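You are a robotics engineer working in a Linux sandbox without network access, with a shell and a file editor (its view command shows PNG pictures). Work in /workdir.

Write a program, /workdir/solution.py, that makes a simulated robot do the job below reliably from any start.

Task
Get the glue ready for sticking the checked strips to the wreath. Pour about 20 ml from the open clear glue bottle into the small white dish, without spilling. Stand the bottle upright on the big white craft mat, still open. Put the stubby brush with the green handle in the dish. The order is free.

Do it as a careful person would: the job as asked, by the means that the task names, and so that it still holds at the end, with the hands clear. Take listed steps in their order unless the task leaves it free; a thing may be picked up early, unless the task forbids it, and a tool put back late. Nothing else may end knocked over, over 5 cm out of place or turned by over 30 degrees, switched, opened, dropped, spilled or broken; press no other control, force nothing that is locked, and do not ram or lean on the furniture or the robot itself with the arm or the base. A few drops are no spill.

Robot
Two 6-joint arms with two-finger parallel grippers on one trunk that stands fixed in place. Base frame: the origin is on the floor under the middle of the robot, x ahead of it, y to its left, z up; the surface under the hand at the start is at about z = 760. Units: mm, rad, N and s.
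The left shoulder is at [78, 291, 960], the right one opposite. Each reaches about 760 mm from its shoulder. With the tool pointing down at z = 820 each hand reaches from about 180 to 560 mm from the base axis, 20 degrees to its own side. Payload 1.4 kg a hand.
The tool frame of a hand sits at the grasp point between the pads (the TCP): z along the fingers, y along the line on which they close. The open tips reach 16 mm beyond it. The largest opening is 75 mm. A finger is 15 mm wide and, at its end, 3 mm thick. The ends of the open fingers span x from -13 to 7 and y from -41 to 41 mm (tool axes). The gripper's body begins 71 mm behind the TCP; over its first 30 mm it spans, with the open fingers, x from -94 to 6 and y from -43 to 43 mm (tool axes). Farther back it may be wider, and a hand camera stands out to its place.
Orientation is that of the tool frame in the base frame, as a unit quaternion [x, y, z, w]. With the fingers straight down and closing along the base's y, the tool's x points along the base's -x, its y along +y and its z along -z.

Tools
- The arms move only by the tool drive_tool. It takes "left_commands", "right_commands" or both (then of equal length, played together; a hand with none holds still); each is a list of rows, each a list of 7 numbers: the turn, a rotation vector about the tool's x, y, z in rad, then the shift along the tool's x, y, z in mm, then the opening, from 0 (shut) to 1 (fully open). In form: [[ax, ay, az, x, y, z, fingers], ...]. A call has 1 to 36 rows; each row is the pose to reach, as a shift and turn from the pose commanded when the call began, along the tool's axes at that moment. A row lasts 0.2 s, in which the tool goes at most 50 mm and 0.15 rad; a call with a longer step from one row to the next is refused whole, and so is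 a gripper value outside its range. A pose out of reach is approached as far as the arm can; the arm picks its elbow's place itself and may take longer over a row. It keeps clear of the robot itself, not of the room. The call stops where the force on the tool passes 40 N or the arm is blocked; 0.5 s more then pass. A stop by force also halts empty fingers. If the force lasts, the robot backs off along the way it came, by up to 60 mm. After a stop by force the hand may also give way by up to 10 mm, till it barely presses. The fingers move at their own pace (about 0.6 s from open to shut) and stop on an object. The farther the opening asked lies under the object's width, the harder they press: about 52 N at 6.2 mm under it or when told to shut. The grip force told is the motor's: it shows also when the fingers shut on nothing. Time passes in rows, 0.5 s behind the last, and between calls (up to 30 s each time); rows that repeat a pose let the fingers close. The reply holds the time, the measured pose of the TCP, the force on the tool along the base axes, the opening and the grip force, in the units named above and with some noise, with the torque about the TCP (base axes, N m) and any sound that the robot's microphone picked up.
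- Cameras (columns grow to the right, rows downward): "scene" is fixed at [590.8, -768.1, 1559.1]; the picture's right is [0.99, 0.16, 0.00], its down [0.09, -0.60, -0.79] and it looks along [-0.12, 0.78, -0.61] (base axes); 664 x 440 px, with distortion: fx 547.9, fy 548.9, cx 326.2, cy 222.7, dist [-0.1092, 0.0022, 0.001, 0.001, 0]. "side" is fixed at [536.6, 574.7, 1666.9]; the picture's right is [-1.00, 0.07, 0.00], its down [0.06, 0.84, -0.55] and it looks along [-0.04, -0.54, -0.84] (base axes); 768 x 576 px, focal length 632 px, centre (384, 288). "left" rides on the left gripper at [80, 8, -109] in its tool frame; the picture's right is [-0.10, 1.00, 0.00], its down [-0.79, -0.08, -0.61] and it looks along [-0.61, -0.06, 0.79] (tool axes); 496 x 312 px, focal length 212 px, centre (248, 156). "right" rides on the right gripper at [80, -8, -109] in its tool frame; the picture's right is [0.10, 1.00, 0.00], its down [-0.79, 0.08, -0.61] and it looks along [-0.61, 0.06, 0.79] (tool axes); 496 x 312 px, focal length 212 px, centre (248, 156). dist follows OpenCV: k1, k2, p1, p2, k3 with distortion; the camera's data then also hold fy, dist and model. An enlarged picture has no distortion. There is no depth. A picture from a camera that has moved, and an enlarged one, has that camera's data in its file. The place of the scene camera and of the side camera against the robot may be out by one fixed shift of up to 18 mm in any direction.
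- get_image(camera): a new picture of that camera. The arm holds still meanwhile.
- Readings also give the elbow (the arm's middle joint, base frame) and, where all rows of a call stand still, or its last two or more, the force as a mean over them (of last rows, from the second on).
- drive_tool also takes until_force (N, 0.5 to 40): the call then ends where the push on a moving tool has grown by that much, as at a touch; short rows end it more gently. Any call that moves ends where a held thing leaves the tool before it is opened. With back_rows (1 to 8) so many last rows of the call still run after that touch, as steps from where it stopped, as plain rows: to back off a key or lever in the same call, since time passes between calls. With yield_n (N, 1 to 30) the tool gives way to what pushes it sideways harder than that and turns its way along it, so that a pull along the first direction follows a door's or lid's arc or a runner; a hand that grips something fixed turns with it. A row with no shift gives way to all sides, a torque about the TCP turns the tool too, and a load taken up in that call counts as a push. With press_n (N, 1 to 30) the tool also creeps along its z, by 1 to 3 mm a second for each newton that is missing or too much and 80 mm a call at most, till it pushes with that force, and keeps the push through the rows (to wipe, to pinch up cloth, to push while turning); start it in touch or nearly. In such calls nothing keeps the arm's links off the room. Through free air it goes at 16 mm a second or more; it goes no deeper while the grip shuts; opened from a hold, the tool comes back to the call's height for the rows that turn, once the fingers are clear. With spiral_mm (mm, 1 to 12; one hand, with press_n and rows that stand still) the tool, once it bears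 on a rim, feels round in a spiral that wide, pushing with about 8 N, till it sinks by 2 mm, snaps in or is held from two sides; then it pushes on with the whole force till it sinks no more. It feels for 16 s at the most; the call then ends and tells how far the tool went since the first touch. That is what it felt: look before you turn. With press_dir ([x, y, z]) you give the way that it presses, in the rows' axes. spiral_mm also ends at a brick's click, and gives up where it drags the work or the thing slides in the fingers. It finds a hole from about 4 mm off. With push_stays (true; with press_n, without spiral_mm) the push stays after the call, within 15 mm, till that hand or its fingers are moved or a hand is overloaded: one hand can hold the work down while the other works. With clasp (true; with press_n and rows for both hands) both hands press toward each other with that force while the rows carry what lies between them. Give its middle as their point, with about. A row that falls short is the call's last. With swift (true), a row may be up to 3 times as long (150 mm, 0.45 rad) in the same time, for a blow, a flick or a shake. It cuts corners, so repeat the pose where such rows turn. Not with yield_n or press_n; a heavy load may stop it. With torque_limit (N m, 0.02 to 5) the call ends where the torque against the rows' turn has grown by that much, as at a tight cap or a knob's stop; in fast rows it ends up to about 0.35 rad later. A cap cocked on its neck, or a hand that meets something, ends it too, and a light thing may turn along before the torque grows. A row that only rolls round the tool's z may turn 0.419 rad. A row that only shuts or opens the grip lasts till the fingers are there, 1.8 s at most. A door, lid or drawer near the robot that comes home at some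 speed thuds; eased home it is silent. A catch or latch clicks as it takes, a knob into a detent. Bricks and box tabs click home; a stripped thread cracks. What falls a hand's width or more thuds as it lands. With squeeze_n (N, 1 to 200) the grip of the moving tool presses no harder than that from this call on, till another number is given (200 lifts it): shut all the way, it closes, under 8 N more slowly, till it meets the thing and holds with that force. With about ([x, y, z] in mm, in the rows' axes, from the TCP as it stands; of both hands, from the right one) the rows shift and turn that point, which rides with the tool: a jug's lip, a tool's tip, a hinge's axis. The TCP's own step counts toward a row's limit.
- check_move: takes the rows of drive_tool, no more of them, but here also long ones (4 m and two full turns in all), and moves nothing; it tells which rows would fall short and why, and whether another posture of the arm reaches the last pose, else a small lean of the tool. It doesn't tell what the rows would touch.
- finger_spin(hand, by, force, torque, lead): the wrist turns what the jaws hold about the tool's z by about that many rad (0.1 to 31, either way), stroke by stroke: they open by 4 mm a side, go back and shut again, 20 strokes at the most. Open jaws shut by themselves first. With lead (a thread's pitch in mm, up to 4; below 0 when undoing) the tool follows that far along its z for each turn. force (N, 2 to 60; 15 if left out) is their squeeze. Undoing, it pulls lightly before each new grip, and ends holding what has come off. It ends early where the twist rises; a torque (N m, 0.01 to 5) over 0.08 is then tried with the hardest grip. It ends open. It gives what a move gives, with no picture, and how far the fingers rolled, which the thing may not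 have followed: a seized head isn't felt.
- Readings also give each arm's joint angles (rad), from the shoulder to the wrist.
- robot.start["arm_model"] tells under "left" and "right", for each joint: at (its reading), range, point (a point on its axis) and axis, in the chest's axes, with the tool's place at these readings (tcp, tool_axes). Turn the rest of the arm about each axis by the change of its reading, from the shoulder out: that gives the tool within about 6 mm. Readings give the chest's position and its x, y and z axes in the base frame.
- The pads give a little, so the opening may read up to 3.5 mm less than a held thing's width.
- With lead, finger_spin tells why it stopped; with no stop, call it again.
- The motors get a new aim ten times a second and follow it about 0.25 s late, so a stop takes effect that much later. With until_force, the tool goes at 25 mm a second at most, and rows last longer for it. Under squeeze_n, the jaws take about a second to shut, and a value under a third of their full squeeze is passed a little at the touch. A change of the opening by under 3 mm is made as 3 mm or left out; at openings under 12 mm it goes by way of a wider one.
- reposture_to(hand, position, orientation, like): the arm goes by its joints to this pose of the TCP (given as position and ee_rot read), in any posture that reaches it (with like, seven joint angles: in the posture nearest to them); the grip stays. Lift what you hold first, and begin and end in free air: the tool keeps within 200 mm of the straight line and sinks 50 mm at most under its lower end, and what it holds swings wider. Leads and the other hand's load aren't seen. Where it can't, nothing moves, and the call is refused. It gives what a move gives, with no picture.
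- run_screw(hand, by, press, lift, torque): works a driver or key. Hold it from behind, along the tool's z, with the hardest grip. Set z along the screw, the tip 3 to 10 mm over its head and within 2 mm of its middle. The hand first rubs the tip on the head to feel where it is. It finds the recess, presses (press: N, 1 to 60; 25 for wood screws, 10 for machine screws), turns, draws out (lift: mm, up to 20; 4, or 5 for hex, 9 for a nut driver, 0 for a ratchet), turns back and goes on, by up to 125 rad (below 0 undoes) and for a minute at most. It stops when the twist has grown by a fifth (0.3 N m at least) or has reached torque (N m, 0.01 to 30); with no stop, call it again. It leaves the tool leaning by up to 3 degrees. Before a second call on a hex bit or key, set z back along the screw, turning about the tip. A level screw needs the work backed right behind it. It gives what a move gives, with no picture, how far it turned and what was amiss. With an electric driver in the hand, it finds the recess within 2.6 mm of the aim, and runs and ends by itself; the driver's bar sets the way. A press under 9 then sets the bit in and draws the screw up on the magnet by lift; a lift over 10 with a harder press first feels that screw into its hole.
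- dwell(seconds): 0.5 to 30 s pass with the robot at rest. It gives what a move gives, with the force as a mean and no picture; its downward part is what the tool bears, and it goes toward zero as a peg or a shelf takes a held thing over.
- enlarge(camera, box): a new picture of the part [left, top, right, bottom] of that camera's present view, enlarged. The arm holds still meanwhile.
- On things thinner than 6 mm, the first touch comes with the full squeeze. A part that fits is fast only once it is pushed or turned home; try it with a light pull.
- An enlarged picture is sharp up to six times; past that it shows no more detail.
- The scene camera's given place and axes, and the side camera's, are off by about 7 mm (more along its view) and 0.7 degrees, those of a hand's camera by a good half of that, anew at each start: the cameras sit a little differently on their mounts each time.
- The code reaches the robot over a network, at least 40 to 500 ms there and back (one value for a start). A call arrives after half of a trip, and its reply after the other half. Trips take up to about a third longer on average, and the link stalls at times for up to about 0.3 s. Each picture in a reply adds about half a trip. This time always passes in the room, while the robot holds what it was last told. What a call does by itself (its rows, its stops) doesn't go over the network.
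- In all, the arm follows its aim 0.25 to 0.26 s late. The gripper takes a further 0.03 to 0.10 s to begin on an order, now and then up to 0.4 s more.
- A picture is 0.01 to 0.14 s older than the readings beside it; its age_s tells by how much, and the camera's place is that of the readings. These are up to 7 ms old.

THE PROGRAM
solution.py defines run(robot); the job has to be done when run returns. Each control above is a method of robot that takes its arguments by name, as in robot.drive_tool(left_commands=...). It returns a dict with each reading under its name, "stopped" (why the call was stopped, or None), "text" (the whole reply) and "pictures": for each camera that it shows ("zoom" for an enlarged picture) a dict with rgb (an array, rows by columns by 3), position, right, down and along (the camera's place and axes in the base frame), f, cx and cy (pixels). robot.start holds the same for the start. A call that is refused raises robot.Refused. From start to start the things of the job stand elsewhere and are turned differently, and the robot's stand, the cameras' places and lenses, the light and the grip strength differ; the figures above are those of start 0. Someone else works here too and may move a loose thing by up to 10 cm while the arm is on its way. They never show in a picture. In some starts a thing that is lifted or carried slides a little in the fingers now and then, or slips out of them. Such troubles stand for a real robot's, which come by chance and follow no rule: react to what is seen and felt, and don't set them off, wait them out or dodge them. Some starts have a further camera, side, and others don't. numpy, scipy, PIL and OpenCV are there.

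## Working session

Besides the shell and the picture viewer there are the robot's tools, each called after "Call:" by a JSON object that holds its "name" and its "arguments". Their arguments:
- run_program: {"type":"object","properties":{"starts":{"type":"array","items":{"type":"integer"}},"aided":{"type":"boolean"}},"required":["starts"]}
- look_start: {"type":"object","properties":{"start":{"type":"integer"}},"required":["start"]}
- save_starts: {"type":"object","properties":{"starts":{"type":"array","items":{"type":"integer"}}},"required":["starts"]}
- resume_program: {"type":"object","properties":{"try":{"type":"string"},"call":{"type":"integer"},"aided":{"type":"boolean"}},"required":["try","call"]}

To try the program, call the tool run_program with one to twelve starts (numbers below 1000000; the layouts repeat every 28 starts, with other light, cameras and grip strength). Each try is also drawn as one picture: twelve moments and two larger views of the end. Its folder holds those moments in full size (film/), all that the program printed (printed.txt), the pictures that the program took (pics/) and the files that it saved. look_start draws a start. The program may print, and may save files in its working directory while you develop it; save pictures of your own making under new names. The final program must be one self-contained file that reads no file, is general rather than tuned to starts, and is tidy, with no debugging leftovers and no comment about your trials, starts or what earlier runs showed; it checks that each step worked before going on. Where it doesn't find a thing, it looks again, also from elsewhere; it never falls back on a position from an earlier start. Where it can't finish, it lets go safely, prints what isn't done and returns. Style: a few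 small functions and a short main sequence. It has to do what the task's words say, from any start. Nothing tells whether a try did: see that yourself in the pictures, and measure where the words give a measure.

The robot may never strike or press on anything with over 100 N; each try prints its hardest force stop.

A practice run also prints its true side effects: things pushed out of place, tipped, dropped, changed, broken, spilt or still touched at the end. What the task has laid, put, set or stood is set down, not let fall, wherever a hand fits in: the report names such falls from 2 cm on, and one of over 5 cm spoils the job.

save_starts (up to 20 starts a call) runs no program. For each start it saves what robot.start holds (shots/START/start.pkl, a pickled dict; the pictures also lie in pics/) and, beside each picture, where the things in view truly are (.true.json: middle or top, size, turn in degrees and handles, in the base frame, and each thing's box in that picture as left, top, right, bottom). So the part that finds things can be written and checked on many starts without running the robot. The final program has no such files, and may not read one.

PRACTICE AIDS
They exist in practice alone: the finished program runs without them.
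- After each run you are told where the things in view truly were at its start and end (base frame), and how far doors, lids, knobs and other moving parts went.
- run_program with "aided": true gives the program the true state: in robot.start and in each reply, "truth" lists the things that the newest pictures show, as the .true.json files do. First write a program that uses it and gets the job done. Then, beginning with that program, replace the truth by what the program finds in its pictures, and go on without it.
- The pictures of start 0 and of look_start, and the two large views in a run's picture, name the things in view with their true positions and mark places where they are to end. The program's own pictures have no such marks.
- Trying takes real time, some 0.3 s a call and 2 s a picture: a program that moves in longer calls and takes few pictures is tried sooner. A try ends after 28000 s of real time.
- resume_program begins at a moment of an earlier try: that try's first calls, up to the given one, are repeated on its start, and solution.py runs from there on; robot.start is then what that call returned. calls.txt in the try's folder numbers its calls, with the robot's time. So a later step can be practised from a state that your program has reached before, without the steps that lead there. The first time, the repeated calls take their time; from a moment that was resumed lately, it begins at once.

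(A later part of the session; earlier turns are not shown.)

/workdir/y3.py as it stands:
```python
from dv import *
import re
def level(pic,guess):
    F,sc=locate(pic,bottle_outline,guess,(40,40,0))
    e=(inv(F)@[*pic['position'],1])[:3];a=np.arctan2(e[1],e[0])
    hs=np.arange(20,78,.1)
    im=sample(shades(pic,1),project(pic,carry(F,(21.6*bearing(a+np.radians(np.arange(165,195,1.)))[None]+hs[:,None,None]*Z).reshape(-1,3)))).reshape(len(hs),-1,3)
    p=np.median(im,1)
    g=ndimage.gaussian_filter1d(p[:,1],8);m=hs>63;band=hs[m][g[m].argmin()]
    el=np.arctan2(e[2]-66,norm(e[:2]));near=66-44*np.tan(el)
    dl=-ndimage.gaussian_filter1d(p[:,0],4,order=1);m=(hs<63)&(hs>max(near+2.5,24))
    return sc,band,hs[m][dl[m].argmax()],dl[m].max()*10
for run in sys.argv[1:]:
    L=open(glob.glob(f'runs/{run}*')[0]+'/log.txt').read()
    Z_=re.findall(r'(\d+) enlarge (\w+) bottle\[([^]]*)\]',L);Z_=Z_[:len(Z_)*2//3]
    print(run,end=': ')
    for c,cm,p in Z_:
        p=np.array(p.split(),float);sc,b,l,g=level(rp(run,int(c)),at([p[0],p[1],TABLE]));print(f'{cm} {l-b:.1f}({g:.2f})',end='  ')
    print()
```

Call:
{"name": "run_program", "arguments": {"starts": [328,331,333,335,334,318,316,327,309,314], "aided": true}}

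```text
start 328: the program ran to its end; ended at 255 s after 83 calls; force stops 0; side effects: none; picture: runs/036_start328/film.png
truly, at the start (base frame, mm): tacky glue bottle middle [386.0, -240.0, 818.0], turned 61.0 degrees; glue dish middle [378.0, -46.0, 775.0], turned -22.0 degrees; craft mat middle [733.0, 52.0, 761.0], turned -90.0 degrees; stubby brush middle [384.0, -164.0, 767.0], turned -6.0 degrees; glue bottle cap middle [300.0, -280.0, 779.0], turned -90.0 degrees; glue stick middle [523.0, -348.0, 774.0], slid to 0.0 (shut 0.0, open 60.0); spring clamp middle [443.0, 205.0, 765.0], turned -75.0 degrees; fifth clamp jaw middle [455.0, 212.0, 765.0], turned to -0.0 degrees (shut 0.0, open 34.0); glue gun middle [636.0, -382.0, 774.0], turned 6.0 degrees; spring clamp middle [463.0, 270.0, 765.0], turned -24.0 degrees; glue gun trigger middle [616.0, -377.0, 774.0], turned to -0.0 degrees (shut 0.0, open 17.0); fourth clamp jaw middle [465.0, 283.0, 765.0], turned to -0.0 degrees (shut 0.0, open 34.0); spring clamp middle [456.0, 323.0, 765.0], turned 22.0 degrees; third clamp jaw middle [448.0, 334.0, 765.0], turned to -0.0 degrees (shut 0.0, open 34.0); clear ruler middle [673.0, -247.0, 763.0], turned -85.0 degrees; spring clamp middle [462.0, 379.0, 765.0], turned -12.0 degrees
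truly, at the end (base frame, mm): tacky glue bottle middle [597.0, -160.0, 820.0], turned -148.0 degrees; glue dish middle [378.0, -46.0, 775.0], turned -22.0 degrees; craft mat middle [733.0, 52.0, 761.0], turned -90.0 degrees; stubby brush middle [384.0, -164.0, 767.0], turned -6.0 degrees; glue bottle cap middle [300.0, -280.0, 779.0], turned -90.0 degrees
truly, parts that move: glue stick slides from 0 (shut) to 60 (open) mm: 0 at the start, 0 to 0 on the way, 0 at the end; fifth clamp jaw turns from 0 (shut) to 34 (open) degrees: -0 at the start, -0 to -0 on the way, -0 at the end; glue gun trigger turns from 0 (shut) to 17 (open) degrees: -0 at the start, -0 to -0 on the way, -0 at the end; fourth clamp jaw turns from 0 (shut) to 34 (open) degrees: -0 at the start, -0 to -0 on the way, -0 at the end; third clamp jaw turns from 0 (shut) to 34 (open) degrees: -0 at the start, -0 to -0 on the way, -0 at the end
The dish holds about 19.7 ml of glue.

start 331: the program ran to its end; ended at 247 s after 78 calls; force stops 0; side effects: none; picture: runs/036_start331/film.png
truly, at the start (base frame, mm): tacky glue bottle middle [395.0, -262.0, 818.0], turned 22.0 degrees; glue dish middle [422.0, 32.0, 775.0], turned -97.0 degrees; craft mat middle [733.0, 2.0, 761.0], turned -90.0 degrees; stubby brush middle [280.0, 35.0, 767.0], turned 94.0 degrees; spring clamp middle [443.0, 155.0, 765.0], turned -75.0 degrees; glue bottle cap middle [300.0, -330.0, 779.0], turned -90.0 degrees; fifth clamp jaw middle [455.0, 162.0, 765.0], turned to -0.0 degrees (shut 0.0, open 34.0); spring clamp middle [463.0, 220.0, 765.0], turned -24.0 degrees; fourth clamp jaw middle [465.0, 233.0, 765.0], turned to -0.0 degrees (shut 0.0, open 34.0); spring clamp middle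 [456.0, 273.0, 765.0], turned 22.0 degrees; third clamp jaw middle [448.0, 284.0, 765.0], turned to -0.0 degrees (shut 0.0, open 34.0); spring clamp middle [462.0, 329.0, 765.0], turned -12.0 degrees; second clamp jaw middle [462.0, 343.0, 765.0], turned to -0.0 degrees (shut 0.0, open 34.0); glue stick middle [523.0, -398.0, 774.0], slid to 0.0 (shut 0.0, open 60.0); spring clamp middle [460.0, 378.0, 765.0], turned 10.0 degrees; first clamp jaw middle [454.0, 391.0, 765.0], turned to -0.0 degrees (shut 0.0, open 34.0)
truly, at the end (base frame, mm): tacky glue bottle middle [612.0, -197.0, 820.0], turned 23.0 degrees; glue dish middle [422.0, 32.0, 775.0], turned -97.0 degrees; craft mat middle [734.0, 2.0, 761.0], turned -90.0 degrees; stubby brush middle [280.0, 35.0, 767.0], turned 94.0 degrees; glue bottle cap middle [300.0, -330.0, 779.0], turned -90.0 degrees
truly, parts that move: fifth clamp jaw turns from 0 (shut) to 34 (open) degrees: -0 at the start, -0 to -0 on the way, -0 at the end; fourth clamp jaw turns from 0 (shut) to 34 (open) degrees: -0 at the start, -0 to -0 on the way, -0 at the end; third clamp jaw turns from 0 (shut) to 34 (open) degrees: -0 at the start, -0 to -0 on the way, -0 at the end; second clamp jaw turns from 0 (shut) to 34 (open) degrees: -0 at the start, -0 to -0 on the way, -0 at the end; glue stick slides from 0 (shut) to 60 (open) mm: 0 at the start, 0 to 0 on the way, 0 at the end; first clamp jaw turns from 0 (shut) to 34 (open) degrees: -0 at the start, -0 to -0 on the way, -0 at the end; glue gun trigger turns from 0 (shut) to 17 (open) degrees: -0 at the start, -0 to -0 on the way, -0 at the end; glue gun switch slides from 0 (shut) to 6 (open) mm: -0 at the start, -0 to -0 on the way, -0 at the end
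The dish holds about 20.3 ml of glue.

start 333: the program ran to its end; ended at 253 s after 83 calls; force stops 0; side effects: none; picture: runs/036_start333/film.png
truly, at the start (base frame, mm): tacky glue bottle middle [283.0, -106.0, 818.0], turned -169.0 degrees; glue dish middle [371.0, 67.0, 775.0], turned -139.0 degrees; craft mat middle [733.0, 102.0, 761.0], turned -90.0 degrees; stubby brush middle [448.0, -34.0, 767.0], turned -25.0 degrees; glue bottle cap middle [300.0, -230.0, 779.0], turned -90.0 degrees; spring clamp middle [443.0, 255.0, 765.0], turned -75.0 degrees; fifth clamp jaw middle [455.0, 262.0, 765.0], turned to -0.0 degrees (shut 0.0, open 34.0); spring clamp middle [463.0, 320.0, 765.0], turned -24.0 degrees; fourth clamp jaw middle [465.0, 333.0, 765.0], turned to -0.0 degrees (shut 0.0, open 34.0); spring clamp middle [456.0, 373.0, 765.0], turned 22.0 degrees; third clamp jaw middle [448.0, 384.0, 765.0], turned to -0.0 degrees (shut 0.0, open 34.0); spring clamp middle [462.0, 429.0, 765.0], turned -12.0 degrees; second clamp jaw middle [462.0, 443.0, 765.0], turned to -0.0 degrees (shut 0.0, open 34.0); glue stick middle [523.0, -298.0, 774.0], slid to 0.0 (shut 0.0, open 60.0); spring clamp middle [460.0, 478.0, 765.0], turned 10.0 degrees; first clamp jaw middle [454.0, 491.0, 765.0], turned to -0.0 degrees (shut 0.0, open 34.0)
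truly, at the end (base frame, mm): tacky glue bottle middle [590.0, -116.0, 820.0], turned 49.0 degrees; glue dish middle [371.0, 67.0, 775.0], turned -139.0 degrees; craft mat middle [733.0, 102.0, 761.0], turned -90.0 degrees; stubby brush middle [448.0, -34.0, 767.0], turned -25.0 degrees
truly, parts that move: fifth clamp jaw turns from 0 (shut) to 34 (open) degrees: -0 at the start, -0 to -0 on the way, -0 at the end; fourth clamp jaw turns from 0 (shut) to 34 (open) degrees: -0 at the start, -0 to -0 on the way, -0 at the end; third clamp jaw turns from 0 (shut) to 34 (open) degrees: -0 at the start, -0 to -0 on the way, -0 at the end; second clamp jaw turns from 0 (shut) to 34 (open) degrees: -0 at the start, -0 to -0 on the way, -0 at the end; glue stick slides from 0 (shut) to 60 (open) mm: 0 at the start, 0 to 0 on the way, 0 at the end; first clamp jaw turns from 0 (shut) to 34 (open) degrees: -0 at the start, -0 to -0 on the way, -0 at the end; glue gun trigger turns from 0 (shut) to 17 (open) degrees: -0 at the start, -0 to -0 on the way, -0 at the end; glue gun switch slides from 0 (shut) to 6 (open) mm: -0 at the start, -0 to -0 on the way, -0 at the end
The dish holds about 19.7 ml of glue.

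start 335: the program ran to its end; ended at 221 s after 73 calls; force stops 0; side effects: none; picture: runs/036_start335/film.png
truly, at the start (base frame, mm): tacky glue bottle middle [377.0, 274.0, 818.0], turned -55.0 degrees; glue dish middle [240.0, 203.0, 775.0], turned 72.0 degrees; craft mat middle [517.0, 520.0, 761.0], turned -45.0 degrees; stubby brush middle [353.0, 21.0, 767.0], turned -144.0 degrees; spring clamp middle [204.0, 423.0, 765.0], turned -30.0 degrees; fifth clamp jaw middle [208.0, 436.0, 765.0], turned to -0.0 degrees (shut 0.0, open 34.0); glue bottle cap middle [445.0, -21.0, 779.0], turned -45.0 degrees; spring clamp middle [172.0, 483.0, 765.0], turned 21.0 degrees; fourth clamp jaw middle [164.0, 494.0, 765.0], turned to -0.0 degrees (shut 0.0, open 34.0); spring clamp middle [129.0, 516.0, 765.0], turned 67.0 degrees; third clamp jaw middle [116.0, 518.0, 765.0], turned to -0.0 degrees (shut 0.0, open 34.0); spring clamp middle [94.0, 559.0, 765.0], turned 33.0 degrees; near fabric edge middle [433.0, 564.0, 771.0], its own corners [[415.0, 560.0, 764.0], [516.0, 390.0, 763.0], [548.0, 414.0, 765.0], [443.0, 575.0, 772.0]], 67% lying open; second clamp jaw middle [84.0, 569.0, 765.0], turned to -0.0 degrees (shut 0.0, open 34.0); check fabric middle [482.0, 581.0, 774.0], its own corners [[443.0, 575.0, 772.0], [549.0, 415.0, 767.0], [591.0, 414.0, 771.0], [497.0, 590.0, 779.0]], 48% lying open; spring clamp middle [57.0, 593.0, 765.0], turned 55.0 degrees
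truly, at the end (base frame, mm): tacky glue bottle middle [304.0, 572.0, 820.0], turned 119.0 degrees; glue dish middle [240.0, 203.0, 775.0], turned 72.0 degrees; craft mat middle [517.0, 520.0, 761.0], turned -45.0 degrees; stubby brush middle [353.0, 21.0, 767.0], turned -144.0 degrees; first clamp jaw middle [45.0, 597.0, 765.0], turned to -0.0 degrees (shut 0.0, open 34.0); spring clamp middle [57.0, 593.0, 765.0], turned 55.0 degrees; second clamp jaw middle [84.0, 569.0, 765.0], turned to -0.0 degrees (shut 0.0, open 34.0); spring clamp middle [94.0, 559.0, 765.0], turned 33.0 degrees; third clamp jaw middle [116.0, 518.0, 765.0], turned to -0.0 degrees (shut 0.0, open 34.0); spring clamp middle [129.0, 516.0, 765.0], turned 67.0 degrees; fourth clamp jaw middle [164.0, 494.0, 765.0], turned to -0.0 degrees (shut 0.0, open 34.0); spring clamp middle [172.0, 483.0, 765.0], turned 21.0 degrees; wire wreath ring middle [0.0, 750.0, 767.0], turned -33.0 degrees; spring clamp middle [204.0, 423.0, 765.0], turned -30.0 degrees; fifth clamp jaw middle [208.0, 436.0, 765.0], turned to -0.0 degrees (shut 0.0, open 34.0)
truly, parts that move: fifth clamp jaw turns from 0 (shut) to 34 (open) degrees: -0 at the start, -0 to -0 on the way, -0 at the end; fourth clamp jaw turns from 0 (shut) to 34 (open) degrees: -0 at the start, -0 to -0 on the way, -0 at the end; third clamp jaw turns from 0 (shut) to 34 (open) degrees: -0 at the start, -0 to -0 on the way, -0 at the end; second clamp jaw turns from 0 (shut) to 34 (open) degrees: -0 at the start, -0 to -0 on the way, -0 at the end; first clamp jaw turns from 0 (shut) to 34 (open) degrees: -0 at the start, -0 to -0 on the way, -0 at the end; glue stick slides from 0 (shut) to 60 (open) mm: 0 at the start, 0 to 0 on the way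, 0 at the end
The dish holds about 19.7 ml of glue.

start 334: the program ran to its end; ended at 246 s after 81 calls; force stops 0; side effects: none; picture: runs/036_start334/film.png
truly, at the start (base frame, mm): tacky glue bottle middle [306.0, -24.0, 818.0], turned -105.0 degrees; glue dish middle [348.0, 143.0, 775.0], turned 91.0 degrees; craft mat middle [683.0, 102.0, 761.0], turned -90.0 degrees; stubby brush middle [220.0, -104.0, 767.0], turned 40.0 degrees; spring clamp middle [393.0, 255.0, 765.0], turned -75.0 degrees; fifth clamp jaw middle [405.0, 262.0, 765.0], turned to -0.0 degrees (shut 0.0, open 34.0); spring clamp middle [413.0, 320.0, 765.0], turned -24.0 degrees; fourth clamp jaw middle [415.0, 333.0, 765.0], turned to -0.0 degrees (shut 0.0, open 34.0); glue bottle cap middle [250.0, -230.0, 779.0], turned -90.0 degrees; spring clamp middle [406.0, 373.0, 765.0], turned 22.0 degrees; third clamp jaw middle [398.0, 384.0, 765.0], turned to -0.0 degrees (shut 0.0, open 34.0); spring clamp middle [412.0, 429.0, 765.0], turned -12.0 degrees; second clamp jaw middle [411.0, 443.0, 765.0], turned to -0.0 degrees (shut 0.0, open 34.0); spring clamp middle [410.0, 478.0, 765.0], turned 10.0 degrees; first clamp jaw middle [404.0, 491.0, 765.0], turned to -0.0 degrees (shut 0.0, open 34.0); glue stick middle [473.0, -298.0, 774.0], slid to 0.0 (shut 0.0, open 60.0)
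truly, at the end (base frame, mm): tacky glue bottle middle [565.0, -71.0, 820.0], turned 96.0 degrees; glue dish middle [348.0, 143.0, 775.0], turned 91.0 degrees; craft mat middle [683.0, 102.0, 761.0], turned -90.0 degrees; stubby brush middle [220.0, -104.0, 767.0], turned 40.0 degrees; glue bottle cap middle [250.0, -230.0, 779.0], turned -90.0 degrees
truly, parts that move: fifth clamp jaw turns from 0 (shut) to 34 (open) degrees: -0 at the start, -0 to -0 on the way, -0 at the end; fourth clamp jaw turns from 0 (shut) to 34 (open) degrees: -0 at the start, -0 to -0 on the way, -0 at the end; third clamp jaw turns from 0 (shut) to 34 (open) degrees: -0 at the start, -0 to -0 on the way, -0 at the end; second clamp jaw turns from 0 (shut) to 34 (open) degrees: -0 at the start, -0 to -0 on the way, -0 at the end; first clamp jaw turns from 0 (shut) to 34 (open) degrees: -0 at the start, -0 to -0 on the way, -0 at the end; glue stick slides from 0 (shut) to 60 (open) mm: 0 at the start, 0 to 0 on the way, 0 at the end; glue gun switch slides from 0 (shut) to 6 (open) mm: -0 at the start, -0 to -0 on the way, -0 at the end; glue gun trigger turns from 0 (shut) to 17 (open) degrees: -0 at the start, -0 to -0 on the way, -0 at the end
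The dish holds about 19.7 ml of glue.

start 318: the program ran to its end; ended at 276 s after 88 calls; force stops 0; side effects: none; picture: runs/036_start318/film.png
truly, at the start (base frame, mm): tacky glue bottle middle [431.0, -223.0, 818.0], turned -1.0 degrees; glue dish middle [412.0, -104.0, 775.0], turned 164.0 degrees; craft mat middle [683.0, 2.0, 761.0], turned -90.0 degrees; stubby brush middle [237.0, -176.0, 767.0], turned 150.0 degrees; glue bottle cap middle [250.0, -330.0, 779.0], turned -90.0 degrees; spring clamp middle [393.0, 155.0, 765.0], turned -75.0 degrees; fifth clamp jaw middle [405.0, 162.0, 765.0], turned to -0.0 degrees (shut 0.0, open 34.0); glue stick middle [473.0, -398.0, 774.0], slid to 0.0 (shut 0.0, open 60.0); spring clamp middle [413.0, 220.0, 765.0], turned -24.0 degrees; fourth clamp jaw middle [415.0, 233.0, 765.0], turned to -0.0 degrees (shut 0.0, open 34.0); spring clamp middle [406.0, 273.0, 765.0], turned 22.0 degrees; third clamp jaw middle [398.0, 284.0, 765.0], turned to -0.0 degrees (shut 0.0, open 34.0); glue gun middle [586.0, -432.0, 774.0], turned 6.0 degrees; glue gun switch middle [524.0, -477.0, 789.0], slid to -0.0 (shut 0.0, open 6.0); glue gun trigger middle [566.0, -427.0, 774.0], turned to -0.0 degrees (shut 0.0, open 17.0); spring clamp middle [412.0, 329.0, 765.0], turned -12.0 degrees
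truly, at the end (base frame, mm): tacky glue bottle middle [574.0, -176.0, 820.0], turned -144.0 degrees; glue dish middle [412.0, -104.0, 775.0], turned 164.0 degrees; craft mat middle [683.0, 2.0, 761.0], turned -90.0 degrees; stubby brush middle [237.0, -176.0, 767.0], turned 150.0 degrees; glue bottle cap middle [250.0, -330.0, 779.0], turned -90.0 degrees
truly, parts that move: fifth clamp jaw turns from 0 (shut) to 34 (open) degrees: -0 at the start, -0 to -0 on the way, -0 at the end; glue stick slides from 0 (shut) to 60 (open) mm: 0 at the start, 0 to 0 on the way, 0 at the end; fourth clamp jaw turns from 0 (shut) to 34 (open) degrees: -0 at the start, -0 to -0 on the way, -0 at the end; third clamp jaw turns from 0 (shut) to 34 (open) degrees: -0 at the start, -0 to -0 on the way, -0 at the end; glue gun switch slides from 0 (shut) to 6 (open) mm: -0 at the start, -0 to -0 on the way, -0 at the end; glue gun trigger turns from 0 (shut) to 17 (open) degrees: -0 at the start, -0 to -0 on the way, -0 at the end; first clamp jaw turns from 0 (shut) to 34 (open) degrees: -0 at the start, -0 to -0 on the way, -0 at the end; second clamp jaw turns from 0 (shut) to 34 (open) degrees: -0 at the start, -0 to -0 on the way, -0 at the end
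The dish holds about 23.5 ml of glue.

start 316: the program ran to its end; ended at 236 s after 70 calls; force stops 0; side effects: none; picture: runs/036_start316/film.png
truly, at the start (base frame, mm): tacky glue bottle middle [323.0, -273.0, 818.0], turned 47.0 degrees; glue dish middle [417.0, 22.0, 775.0], turned 93.0 degrees; craft mat middle [683.0, 2.0, 761.0], turned -90.0 degrees; stubby brush middle [365.0, -130.0, 767.0], turned 141.0 degrees; glue bottle cap middle [250.0, -330.0, 779.0], turned -90.0 degrees; spring clamp middle [393.0, 155.0, 765.0], turned -75.0 degrees; fifth clamp jaw middle [405.0, 162.0, 765.0], turned to -0.0 degrees (shut 0.0, open 34.0); spring clamp middle [413.0, 220.0, 765.0], turned -24.0 degrees; glue stick middle [473.0, -398.0, 774.0], slid to 0.0 (shut 0.0, open 60.0); fourth clamp jaw middle [415.0, 233.0, 765.0], turned to -0.0 degrees (shut 0.0, open 34.0); spring clamp middle [406.0, 273.0, 765.0], turned 22.0 degrees; third clamp jaw middle [398.0, 284.0, 765.0], turned to -0.0 degrees (shut 0.0, open 34.0); glue gun middle [586.0, -432.0, 774.0], turned 6.0 degrees; spring clamp middle [412.0, 329.0, 765.0], turned -12.0 degrees; second clamp jaw middle [412.0, 343.0, 765.0], turned to -0.0 degrees (shut 0.0, open 34.0); glue gun trigger middle [566.0, -427.0, 774.0], turned to -0.0 degrees (shut 0.0, open 17.0)
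truly, at the end (base frame, mm): tacky glue bottle middle [575.0, -191.0, 820.0], turned 48.0 degrees; glue dish middle [417.0, 22.0, 775.0], turned 93.0 degrees; craft mat middle [683.0, 2.0, 761.0], turned -90.0 degrees; stubby brush middle [365.0, -130.0, 767.0], turned 141.0 degrees; glue bottle cap middle [250.0, -330.0, 779.0], turned -90.0 degrees
truly, parts that move: fifth clamp jaw turns from 0 (shut) to 34 (open) degrees: -0 at the start, -0 to -0 on the way, -0 at the end; glue stick slides from 0 (shut) to 60 (open) mm: 0 at the start, 0 to 0 on the way, 0 at the end; fourth clamp jaw turns from 0 (shut) to 34 (open) degrees: -0 at the start, -0 to -0 on the way, -0 at the end; third clamp jaw turns from 0 (shut) to 34 (open) degrees: -0 at the start, -0 to -0 on the way, -0 at the end; second clamp jaw turns from 0 (shut) to 34 (open) degrees: -0 at the start, -0 to -0 on the way, -0 at the end; glue gun trigger turns from 0 (shut) to 17 (open) degrees: -0 at the start, -0 to -0 on the way, -0 at the end; glue gun switch slides from 0 (shut) to 6 (open) mm: -0 at the start, -0 to -0 on the way, -0 at the end
The dish holds about 21.0 ml of glue.

start 327: the program ran to its end; ended at 351 s after 108 calls; force stops 0; side effects: none; picture: runs/036_start327/film.png
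truly, at the start (base frame, mm): tacky glue bottle middle [642.0, -16.0, 818.0], turned -165.0 degrees; glue dish middle [513.0, 41.0, 775.0], turned -161.0 degrees; craft mat middle [764.0, 273.0, 761.0], turned -45.0 degrees; stubby brush middle [500.0, -181.0, 767.0], turned 142.0 degrees; third clamp jaw middle [363.0, 270.0, 765.0], turned to -0.0 degrees (shut 0.0, open 34.0); spring clamp middle [377.0, 268.0, 765.0], turned 67.0 degrees; spring clamp middle [420.0, 235.0, 765.0], turned 21.0 degrees; spring clamp middle [452.0, 175.0, 765.0], turned -30.0 degrees; fourth clamp jaw middle [411.0, 246.0, 765.0], turned to -0.0 degrees (shut 0.0, open 34.0); fifth clamp jaw middle [455.0, 189.0, 765.0], turned to -0.0 degrees (shut 0.0, open 34.0); spring clamp middle [342.0, 312.0, 765.0], turned 33.0 degrees; second clamp jaw middle [331.0, 321.0, 765.0], turned to -0.0 degrees (shut 0.0, open 34.0); spring clamp middle [305.0, 345.0, 765.0], turned 55.0 degrees; first clamp jaw middle [292.0, 350.0, 765.0], turned to -0.0 degrees (shut 0.0, open 34.0)
truly, at the end (base frame, mm): tacky glue bottle middle [553.0, 284.0, 820.0], turned 166.0 degrees; glue dish middle [513.0, 41.0, 775.0], turned -161.0 degrees; craft mat middle [764.0, 273.0, 761.0], turned -45.0 degrees; stubby brush middle [500.0, -181.0, 767.0], turned 142.0 degrees; wire wreath ring middle [247.0, 502.0, 767.0], turned -33.0 degrees; fabric strip middle [196.0, 744.0, 762.0], its own corners [[41.0, 566.0, 762.0], [394.0, 872.0, 760.0], [371.0, 907.0, 760.0], [13.0, 595.0, 765.0]], 100% lying open; first clamp jaw middle [292.0, 350.0, 765.0], turned to -0.0 degrees (shut 0.0, open 34.0); spring clamp middle [305.0, 345.0, 765.0], turned 55.0 degrees; stringy fabric strip middle [274.0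, 715.0, 762.0], its own corners [[107.0, 550.0, 760.0], [483.0, 831.0, 763.0], [460.0, 865.0, 761.0], [77.0, 579.0, 765.0]], 100% lying open; fabric strip middle [174.0, 822.0, 762.0], its own corners [[24.0, 638.0, 762.0], [361.0, 967.0, 760.0], [333.0, 999.0, 760.0], [-5.0, 668.0, 760.0]], 100% lying open; second clamp jaw middle [331.0, 321.0, 765.0], turned to -0.0 degrees (shut 0.0, open 34.0); spring clamp middle [342.0, 312.0, 765.0], turned 33.0 degrees
truly, parts that move: third clamp jaw turns from 0 (shut) to 34 (open) degrees: -0 at the start, -0 to -0 on the way, -0 at the end; fourth clamp jaw turns from 0 (shut) to 34 (open) degrees: -0 at the start, -0 to -0 on the way, -0 at the end; fifth clamp jaw turns from 0 (shut) to 34 (open) degrees: -0 at the start, -0 to -0 on the way, -0 at the end; second clamp jaw turns from 0 (shut) to 34 (open) degrees: -0 at the start, -0 to -0 on the way, -0 at the end; first clamp jaw turns from 0 (shut) to 34 (open) degrees: -0 at the start, -0 to -0 on the way, -0 at the end; glue stick slides from 0 (shut) to 60 (open) mm: 0 at the start, 0 to 0 on the way, 0 at the end; glue gun trigger turns from 0 (shut) to 17 (open) degrees: -0 at the start, -0 to -0 on the way, -0 at the end
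The dish holds about 22.2 ml of glue.

start 309: the program ran to its end; ended at 520 s after 165 calls; force stops 0; side effects: none; picture: runs/036_start309/film.png
truly, at the start (base frame, mm): tacky glue bottle middle [358.0, -175.0, 818.0], turned 5.0 degrees; glue dish middle [473.0, -27.0, 775.0], turned -119.0 degrees; craft mat middle [783.0, 52.0, 761.0], turned -90.0 degrees; stubby brush middle [262.0, -7.0, 767.0], turned 80.0 degrees; glue bottle cap middle [350.0, -280.0, 779.0], turned -90.0 degrees; spring clamp middle [493.0, 205.0, 765.0], turned -75.0 degrees; fifth clamp jaw middle [505.0, 212.0, 765.0], turned to -0.0 degrees (shut 0.0, open 34.0); spring clamp middle [513.0, 270.0, 765.0], turned -24.0 degrees; fourth clamp jaw middle [515.0, 283.0, 765.0], turned to -0.0 degrees (shut 0.0, open 34.0); spring clamp middle [506.0, 323.0, 765.0], turned 22.0 degrees; glue stick middle [573.0, -348.0, 774.0], slid to 0.0 (shut 0.0, open 60.0); third clamp jaw middle [498.0, 334.0, 765.0], turned to -0.0 degrees (shut 0.0, open 34.0); spring clamp middle [512.0, 379.0, 765.0], turned -12.0 degrees
truly, at the end (base frame, mm): tacky glue bottle middle [633.0, 275.0, 820.0], turned -62.0 degrees; glue dish middle [473.0, -27.0, 775.0], turned -119.0 degrees; craft mat middle [783.0, 52.0, 761.0], turned -90.0 degrees; stubby brush middle [262.0, -7.0, 767.0], turned 80.0 degrees
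truly, parts that move: fifth clamp jaw turns from 0 (shut) to 34 (open) degrees: -0 at the start, -0 to -0 on the way, -0 at the end; fourth clamp jaw turns from 0 (shut) to 34 (open) degrees: -0 at the start, -0 to -0 on the way, -0 at the end; glue stick slides from 0 (shut) to 60 (open) mm: 0 at the start, 0 to 0 on the way, 0 at the end; third clamp jaw turns from 0 (shut) to 34 (open) degrees: -0 at the start, -0 to -0 on the way, -0 at the end; first clamp jaw turns from 0 (shut) to 34 (open) degrees: -0 at the start, -0 to -0 on the way, -0 at the end; second clamp jaw turns from 0 (shut) to 34 (open) degrees: -0 at the start, -0 to -0 on the way, -0 at the end; glue gun switch slides from 0 (shut) to 6 (open) mm: -0 at the start, -0 to -0 on the way, -0 at the end; glue gun trigger turns from 0 (shut) to 17 (open) degrees: -0 at the start, -0 to -0 on the way, -0 at the end
pour_glue: the bottle has to be taken anew, at 12 ml
The dish holds about 20.3 ml of glue.

start 314: the program ran to its end; ended at 698 s after 241 calls; force stops 0; side effects: none; picture: runs/036_start314/film.png
truly, at the start (base frame, mm): tacky glue bottle middle [361.0, -59.0, 818.0], turned 153.0 degrees; glue dish middle [392.0, 84.0, 775.0], turned 66.0 degrees; craft mat middle [783.0, 52.0, 761.0], turned -90.0 degrees; stubby brush middle [290.0, -141.0, 767.0], turned 150.0 degrees; glue bottle cap middle [350.0, -280.0, 779.0], turned -90.0 degrees; spring clamp middle [493.0, 205.0, 765.0], turned -75.0 degrees; fifth clamp jaw middle [505.0, 212.0, 765.0], turned to -0.0 degrees (shut 0.0, open 34.0); spring clamp middle [513.0, 270.0, 765.0], turned -24.0 degrees; fourth clamp jaw middle [515.0, 283.0, 765.0], turned to -0.0 degrees (shut 0.0, open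 34.0); spring clamp middle [506.0, 323.0, 765.0], turned 22.0 degrees; third clamp jaw middle [498.0, 334.0, 765.0], turned to -0.0 degrees (shut 0.0, open 34.0); spring clamp middle [512.0, 379.0, 765.0], turned -12.0 degrees; glue stick middle [573.0, -348.0, 774.0], slid to 0.0 (shut 0.0, open 60.0); second clamp jaw middle [512.0, 393.0, 765.0], turned to -0.0 degrees (shut 0.0, open 34.0); spring clamp middle [510.0, 428.0, 765.0], turned 10.0 degrees; first clamp jaw middle [504.0, 441.0, 765.0], turned to -0.0 degrees (shut 0.0, open 34.0)
truly, at the end (base frame, mm): tacky glue bottle middle [638.0, -161.0, 820.0], turned -46.0 degrees; glue dish middle [392.0, 84.0, 775.0], turned 66.0 degrees; craft mat middle [783.0, 52.0, 761.0], turned -90.0 degrees; stubby brush middle [290.0, -141.0, 767.0], turned 150.0 degrees; glue bottle cap middle [350.0, -280.0, 779.0], turned -90.0 degrees
truly, parts that move: fifth clamp jaw turns from 0 (shut) to 34 (open) degrees: -0 at the start, -0 to -0 on the way, -0 at the end; fourth clamp jaw turns from 0 (shut) to 34 (open) degrees: -0 at the start, -0 to -0 on the way, -0 at the end; third clamp jaw turns from 0 (shut) to 34 (open) degrees: -0 at the start, -0 to -0 on the way, -0 at the end; glue stick slides from 0 (shut) to 60 (open) mm: 0 at the start, 0 to 0 on the way, 0 at the end; second clamp jaw turns from 0 (shut) to 34 (open) degrees: -0 at the start, -0 to -0 on the way, -0 at the end; first clamp jaw turns from 0 (shut) to 34 (open) degrees: -0 at the start, -0 to -0 on the way, -0 at the end; glue gun trigger turns from 0 (shut) to 17 (open) degrees: -0 at the start, -0 to -0 on the way, -0 at the end; glue gun switch slides from 0 (shut) to 6 (open) mm: -0 at the start, -0 to -0 on the way, -0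 at the end
pour_glue: the bottle is slipping
pour_glue: the bottle has slid in the fingers
pour_glue: the bottle has to be taken anew, at 2 ml
pour_glue: the bottle left the fingers
pour_glue: the bottle has to be taken anew, at 2 ml
The dish holds about 20.3 ml of glue.
```

```bash
cd /workdir; ls runs | grep ^036; python3 y3.py $(ls runs | grep ^036) 2>&1 | tail -40
```

```text
036_start309
036_start314
036_start316
036_start318
036_start327
036_start328
036_start331
036_start333
036_start334
036_start335
036_start309: side -8.0(0.50)  scene -8.5(0.15)  side -21.0(0.26)  scene -20.8(0.19)  
036_start314: side -16.3(0.17)  scene -16.5(0.10)  side -29.7(0.20)  scene -29.8(0.24)  
036_start316: side -15.3(0.23)  scene -16.0(0.16)  side -28.7(0.33)  scene -29.5(0.18)  
036_start318: side -21.4(0.33)  scene -21.6(0.20)  side -31.2(0.02)  scene -34.0(0.28)  
036_start327: side -15.4(0.18)  scene -15.4(0.31)  side -9.6(0.00)  scene -23.8(0.15)  
036_start328: side -10.2(0.25)  scene -10.1(0.26)  side -22.1(0.41)  scene -22.0(0.26)  
036_start331: side -19.3(0.12)  scene -21.1(0.13)  side -32.3(0.18)  scene -32.4(0.21)  
036_start333: side -9.2(0.24)  scene -8.8(0.22)  side -23.7(0.16)  scene -23.1(0.13)  
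036_start334: side -35.6(0.23)  scene -17.1(0.16)  side -31.5(0.18)  scene -29.9(0.18)  
036_start335: side -8.5(0.27)  scene -8.4(0.26)  side -22.5(0.28)  scene -22.2(0.19)  
```

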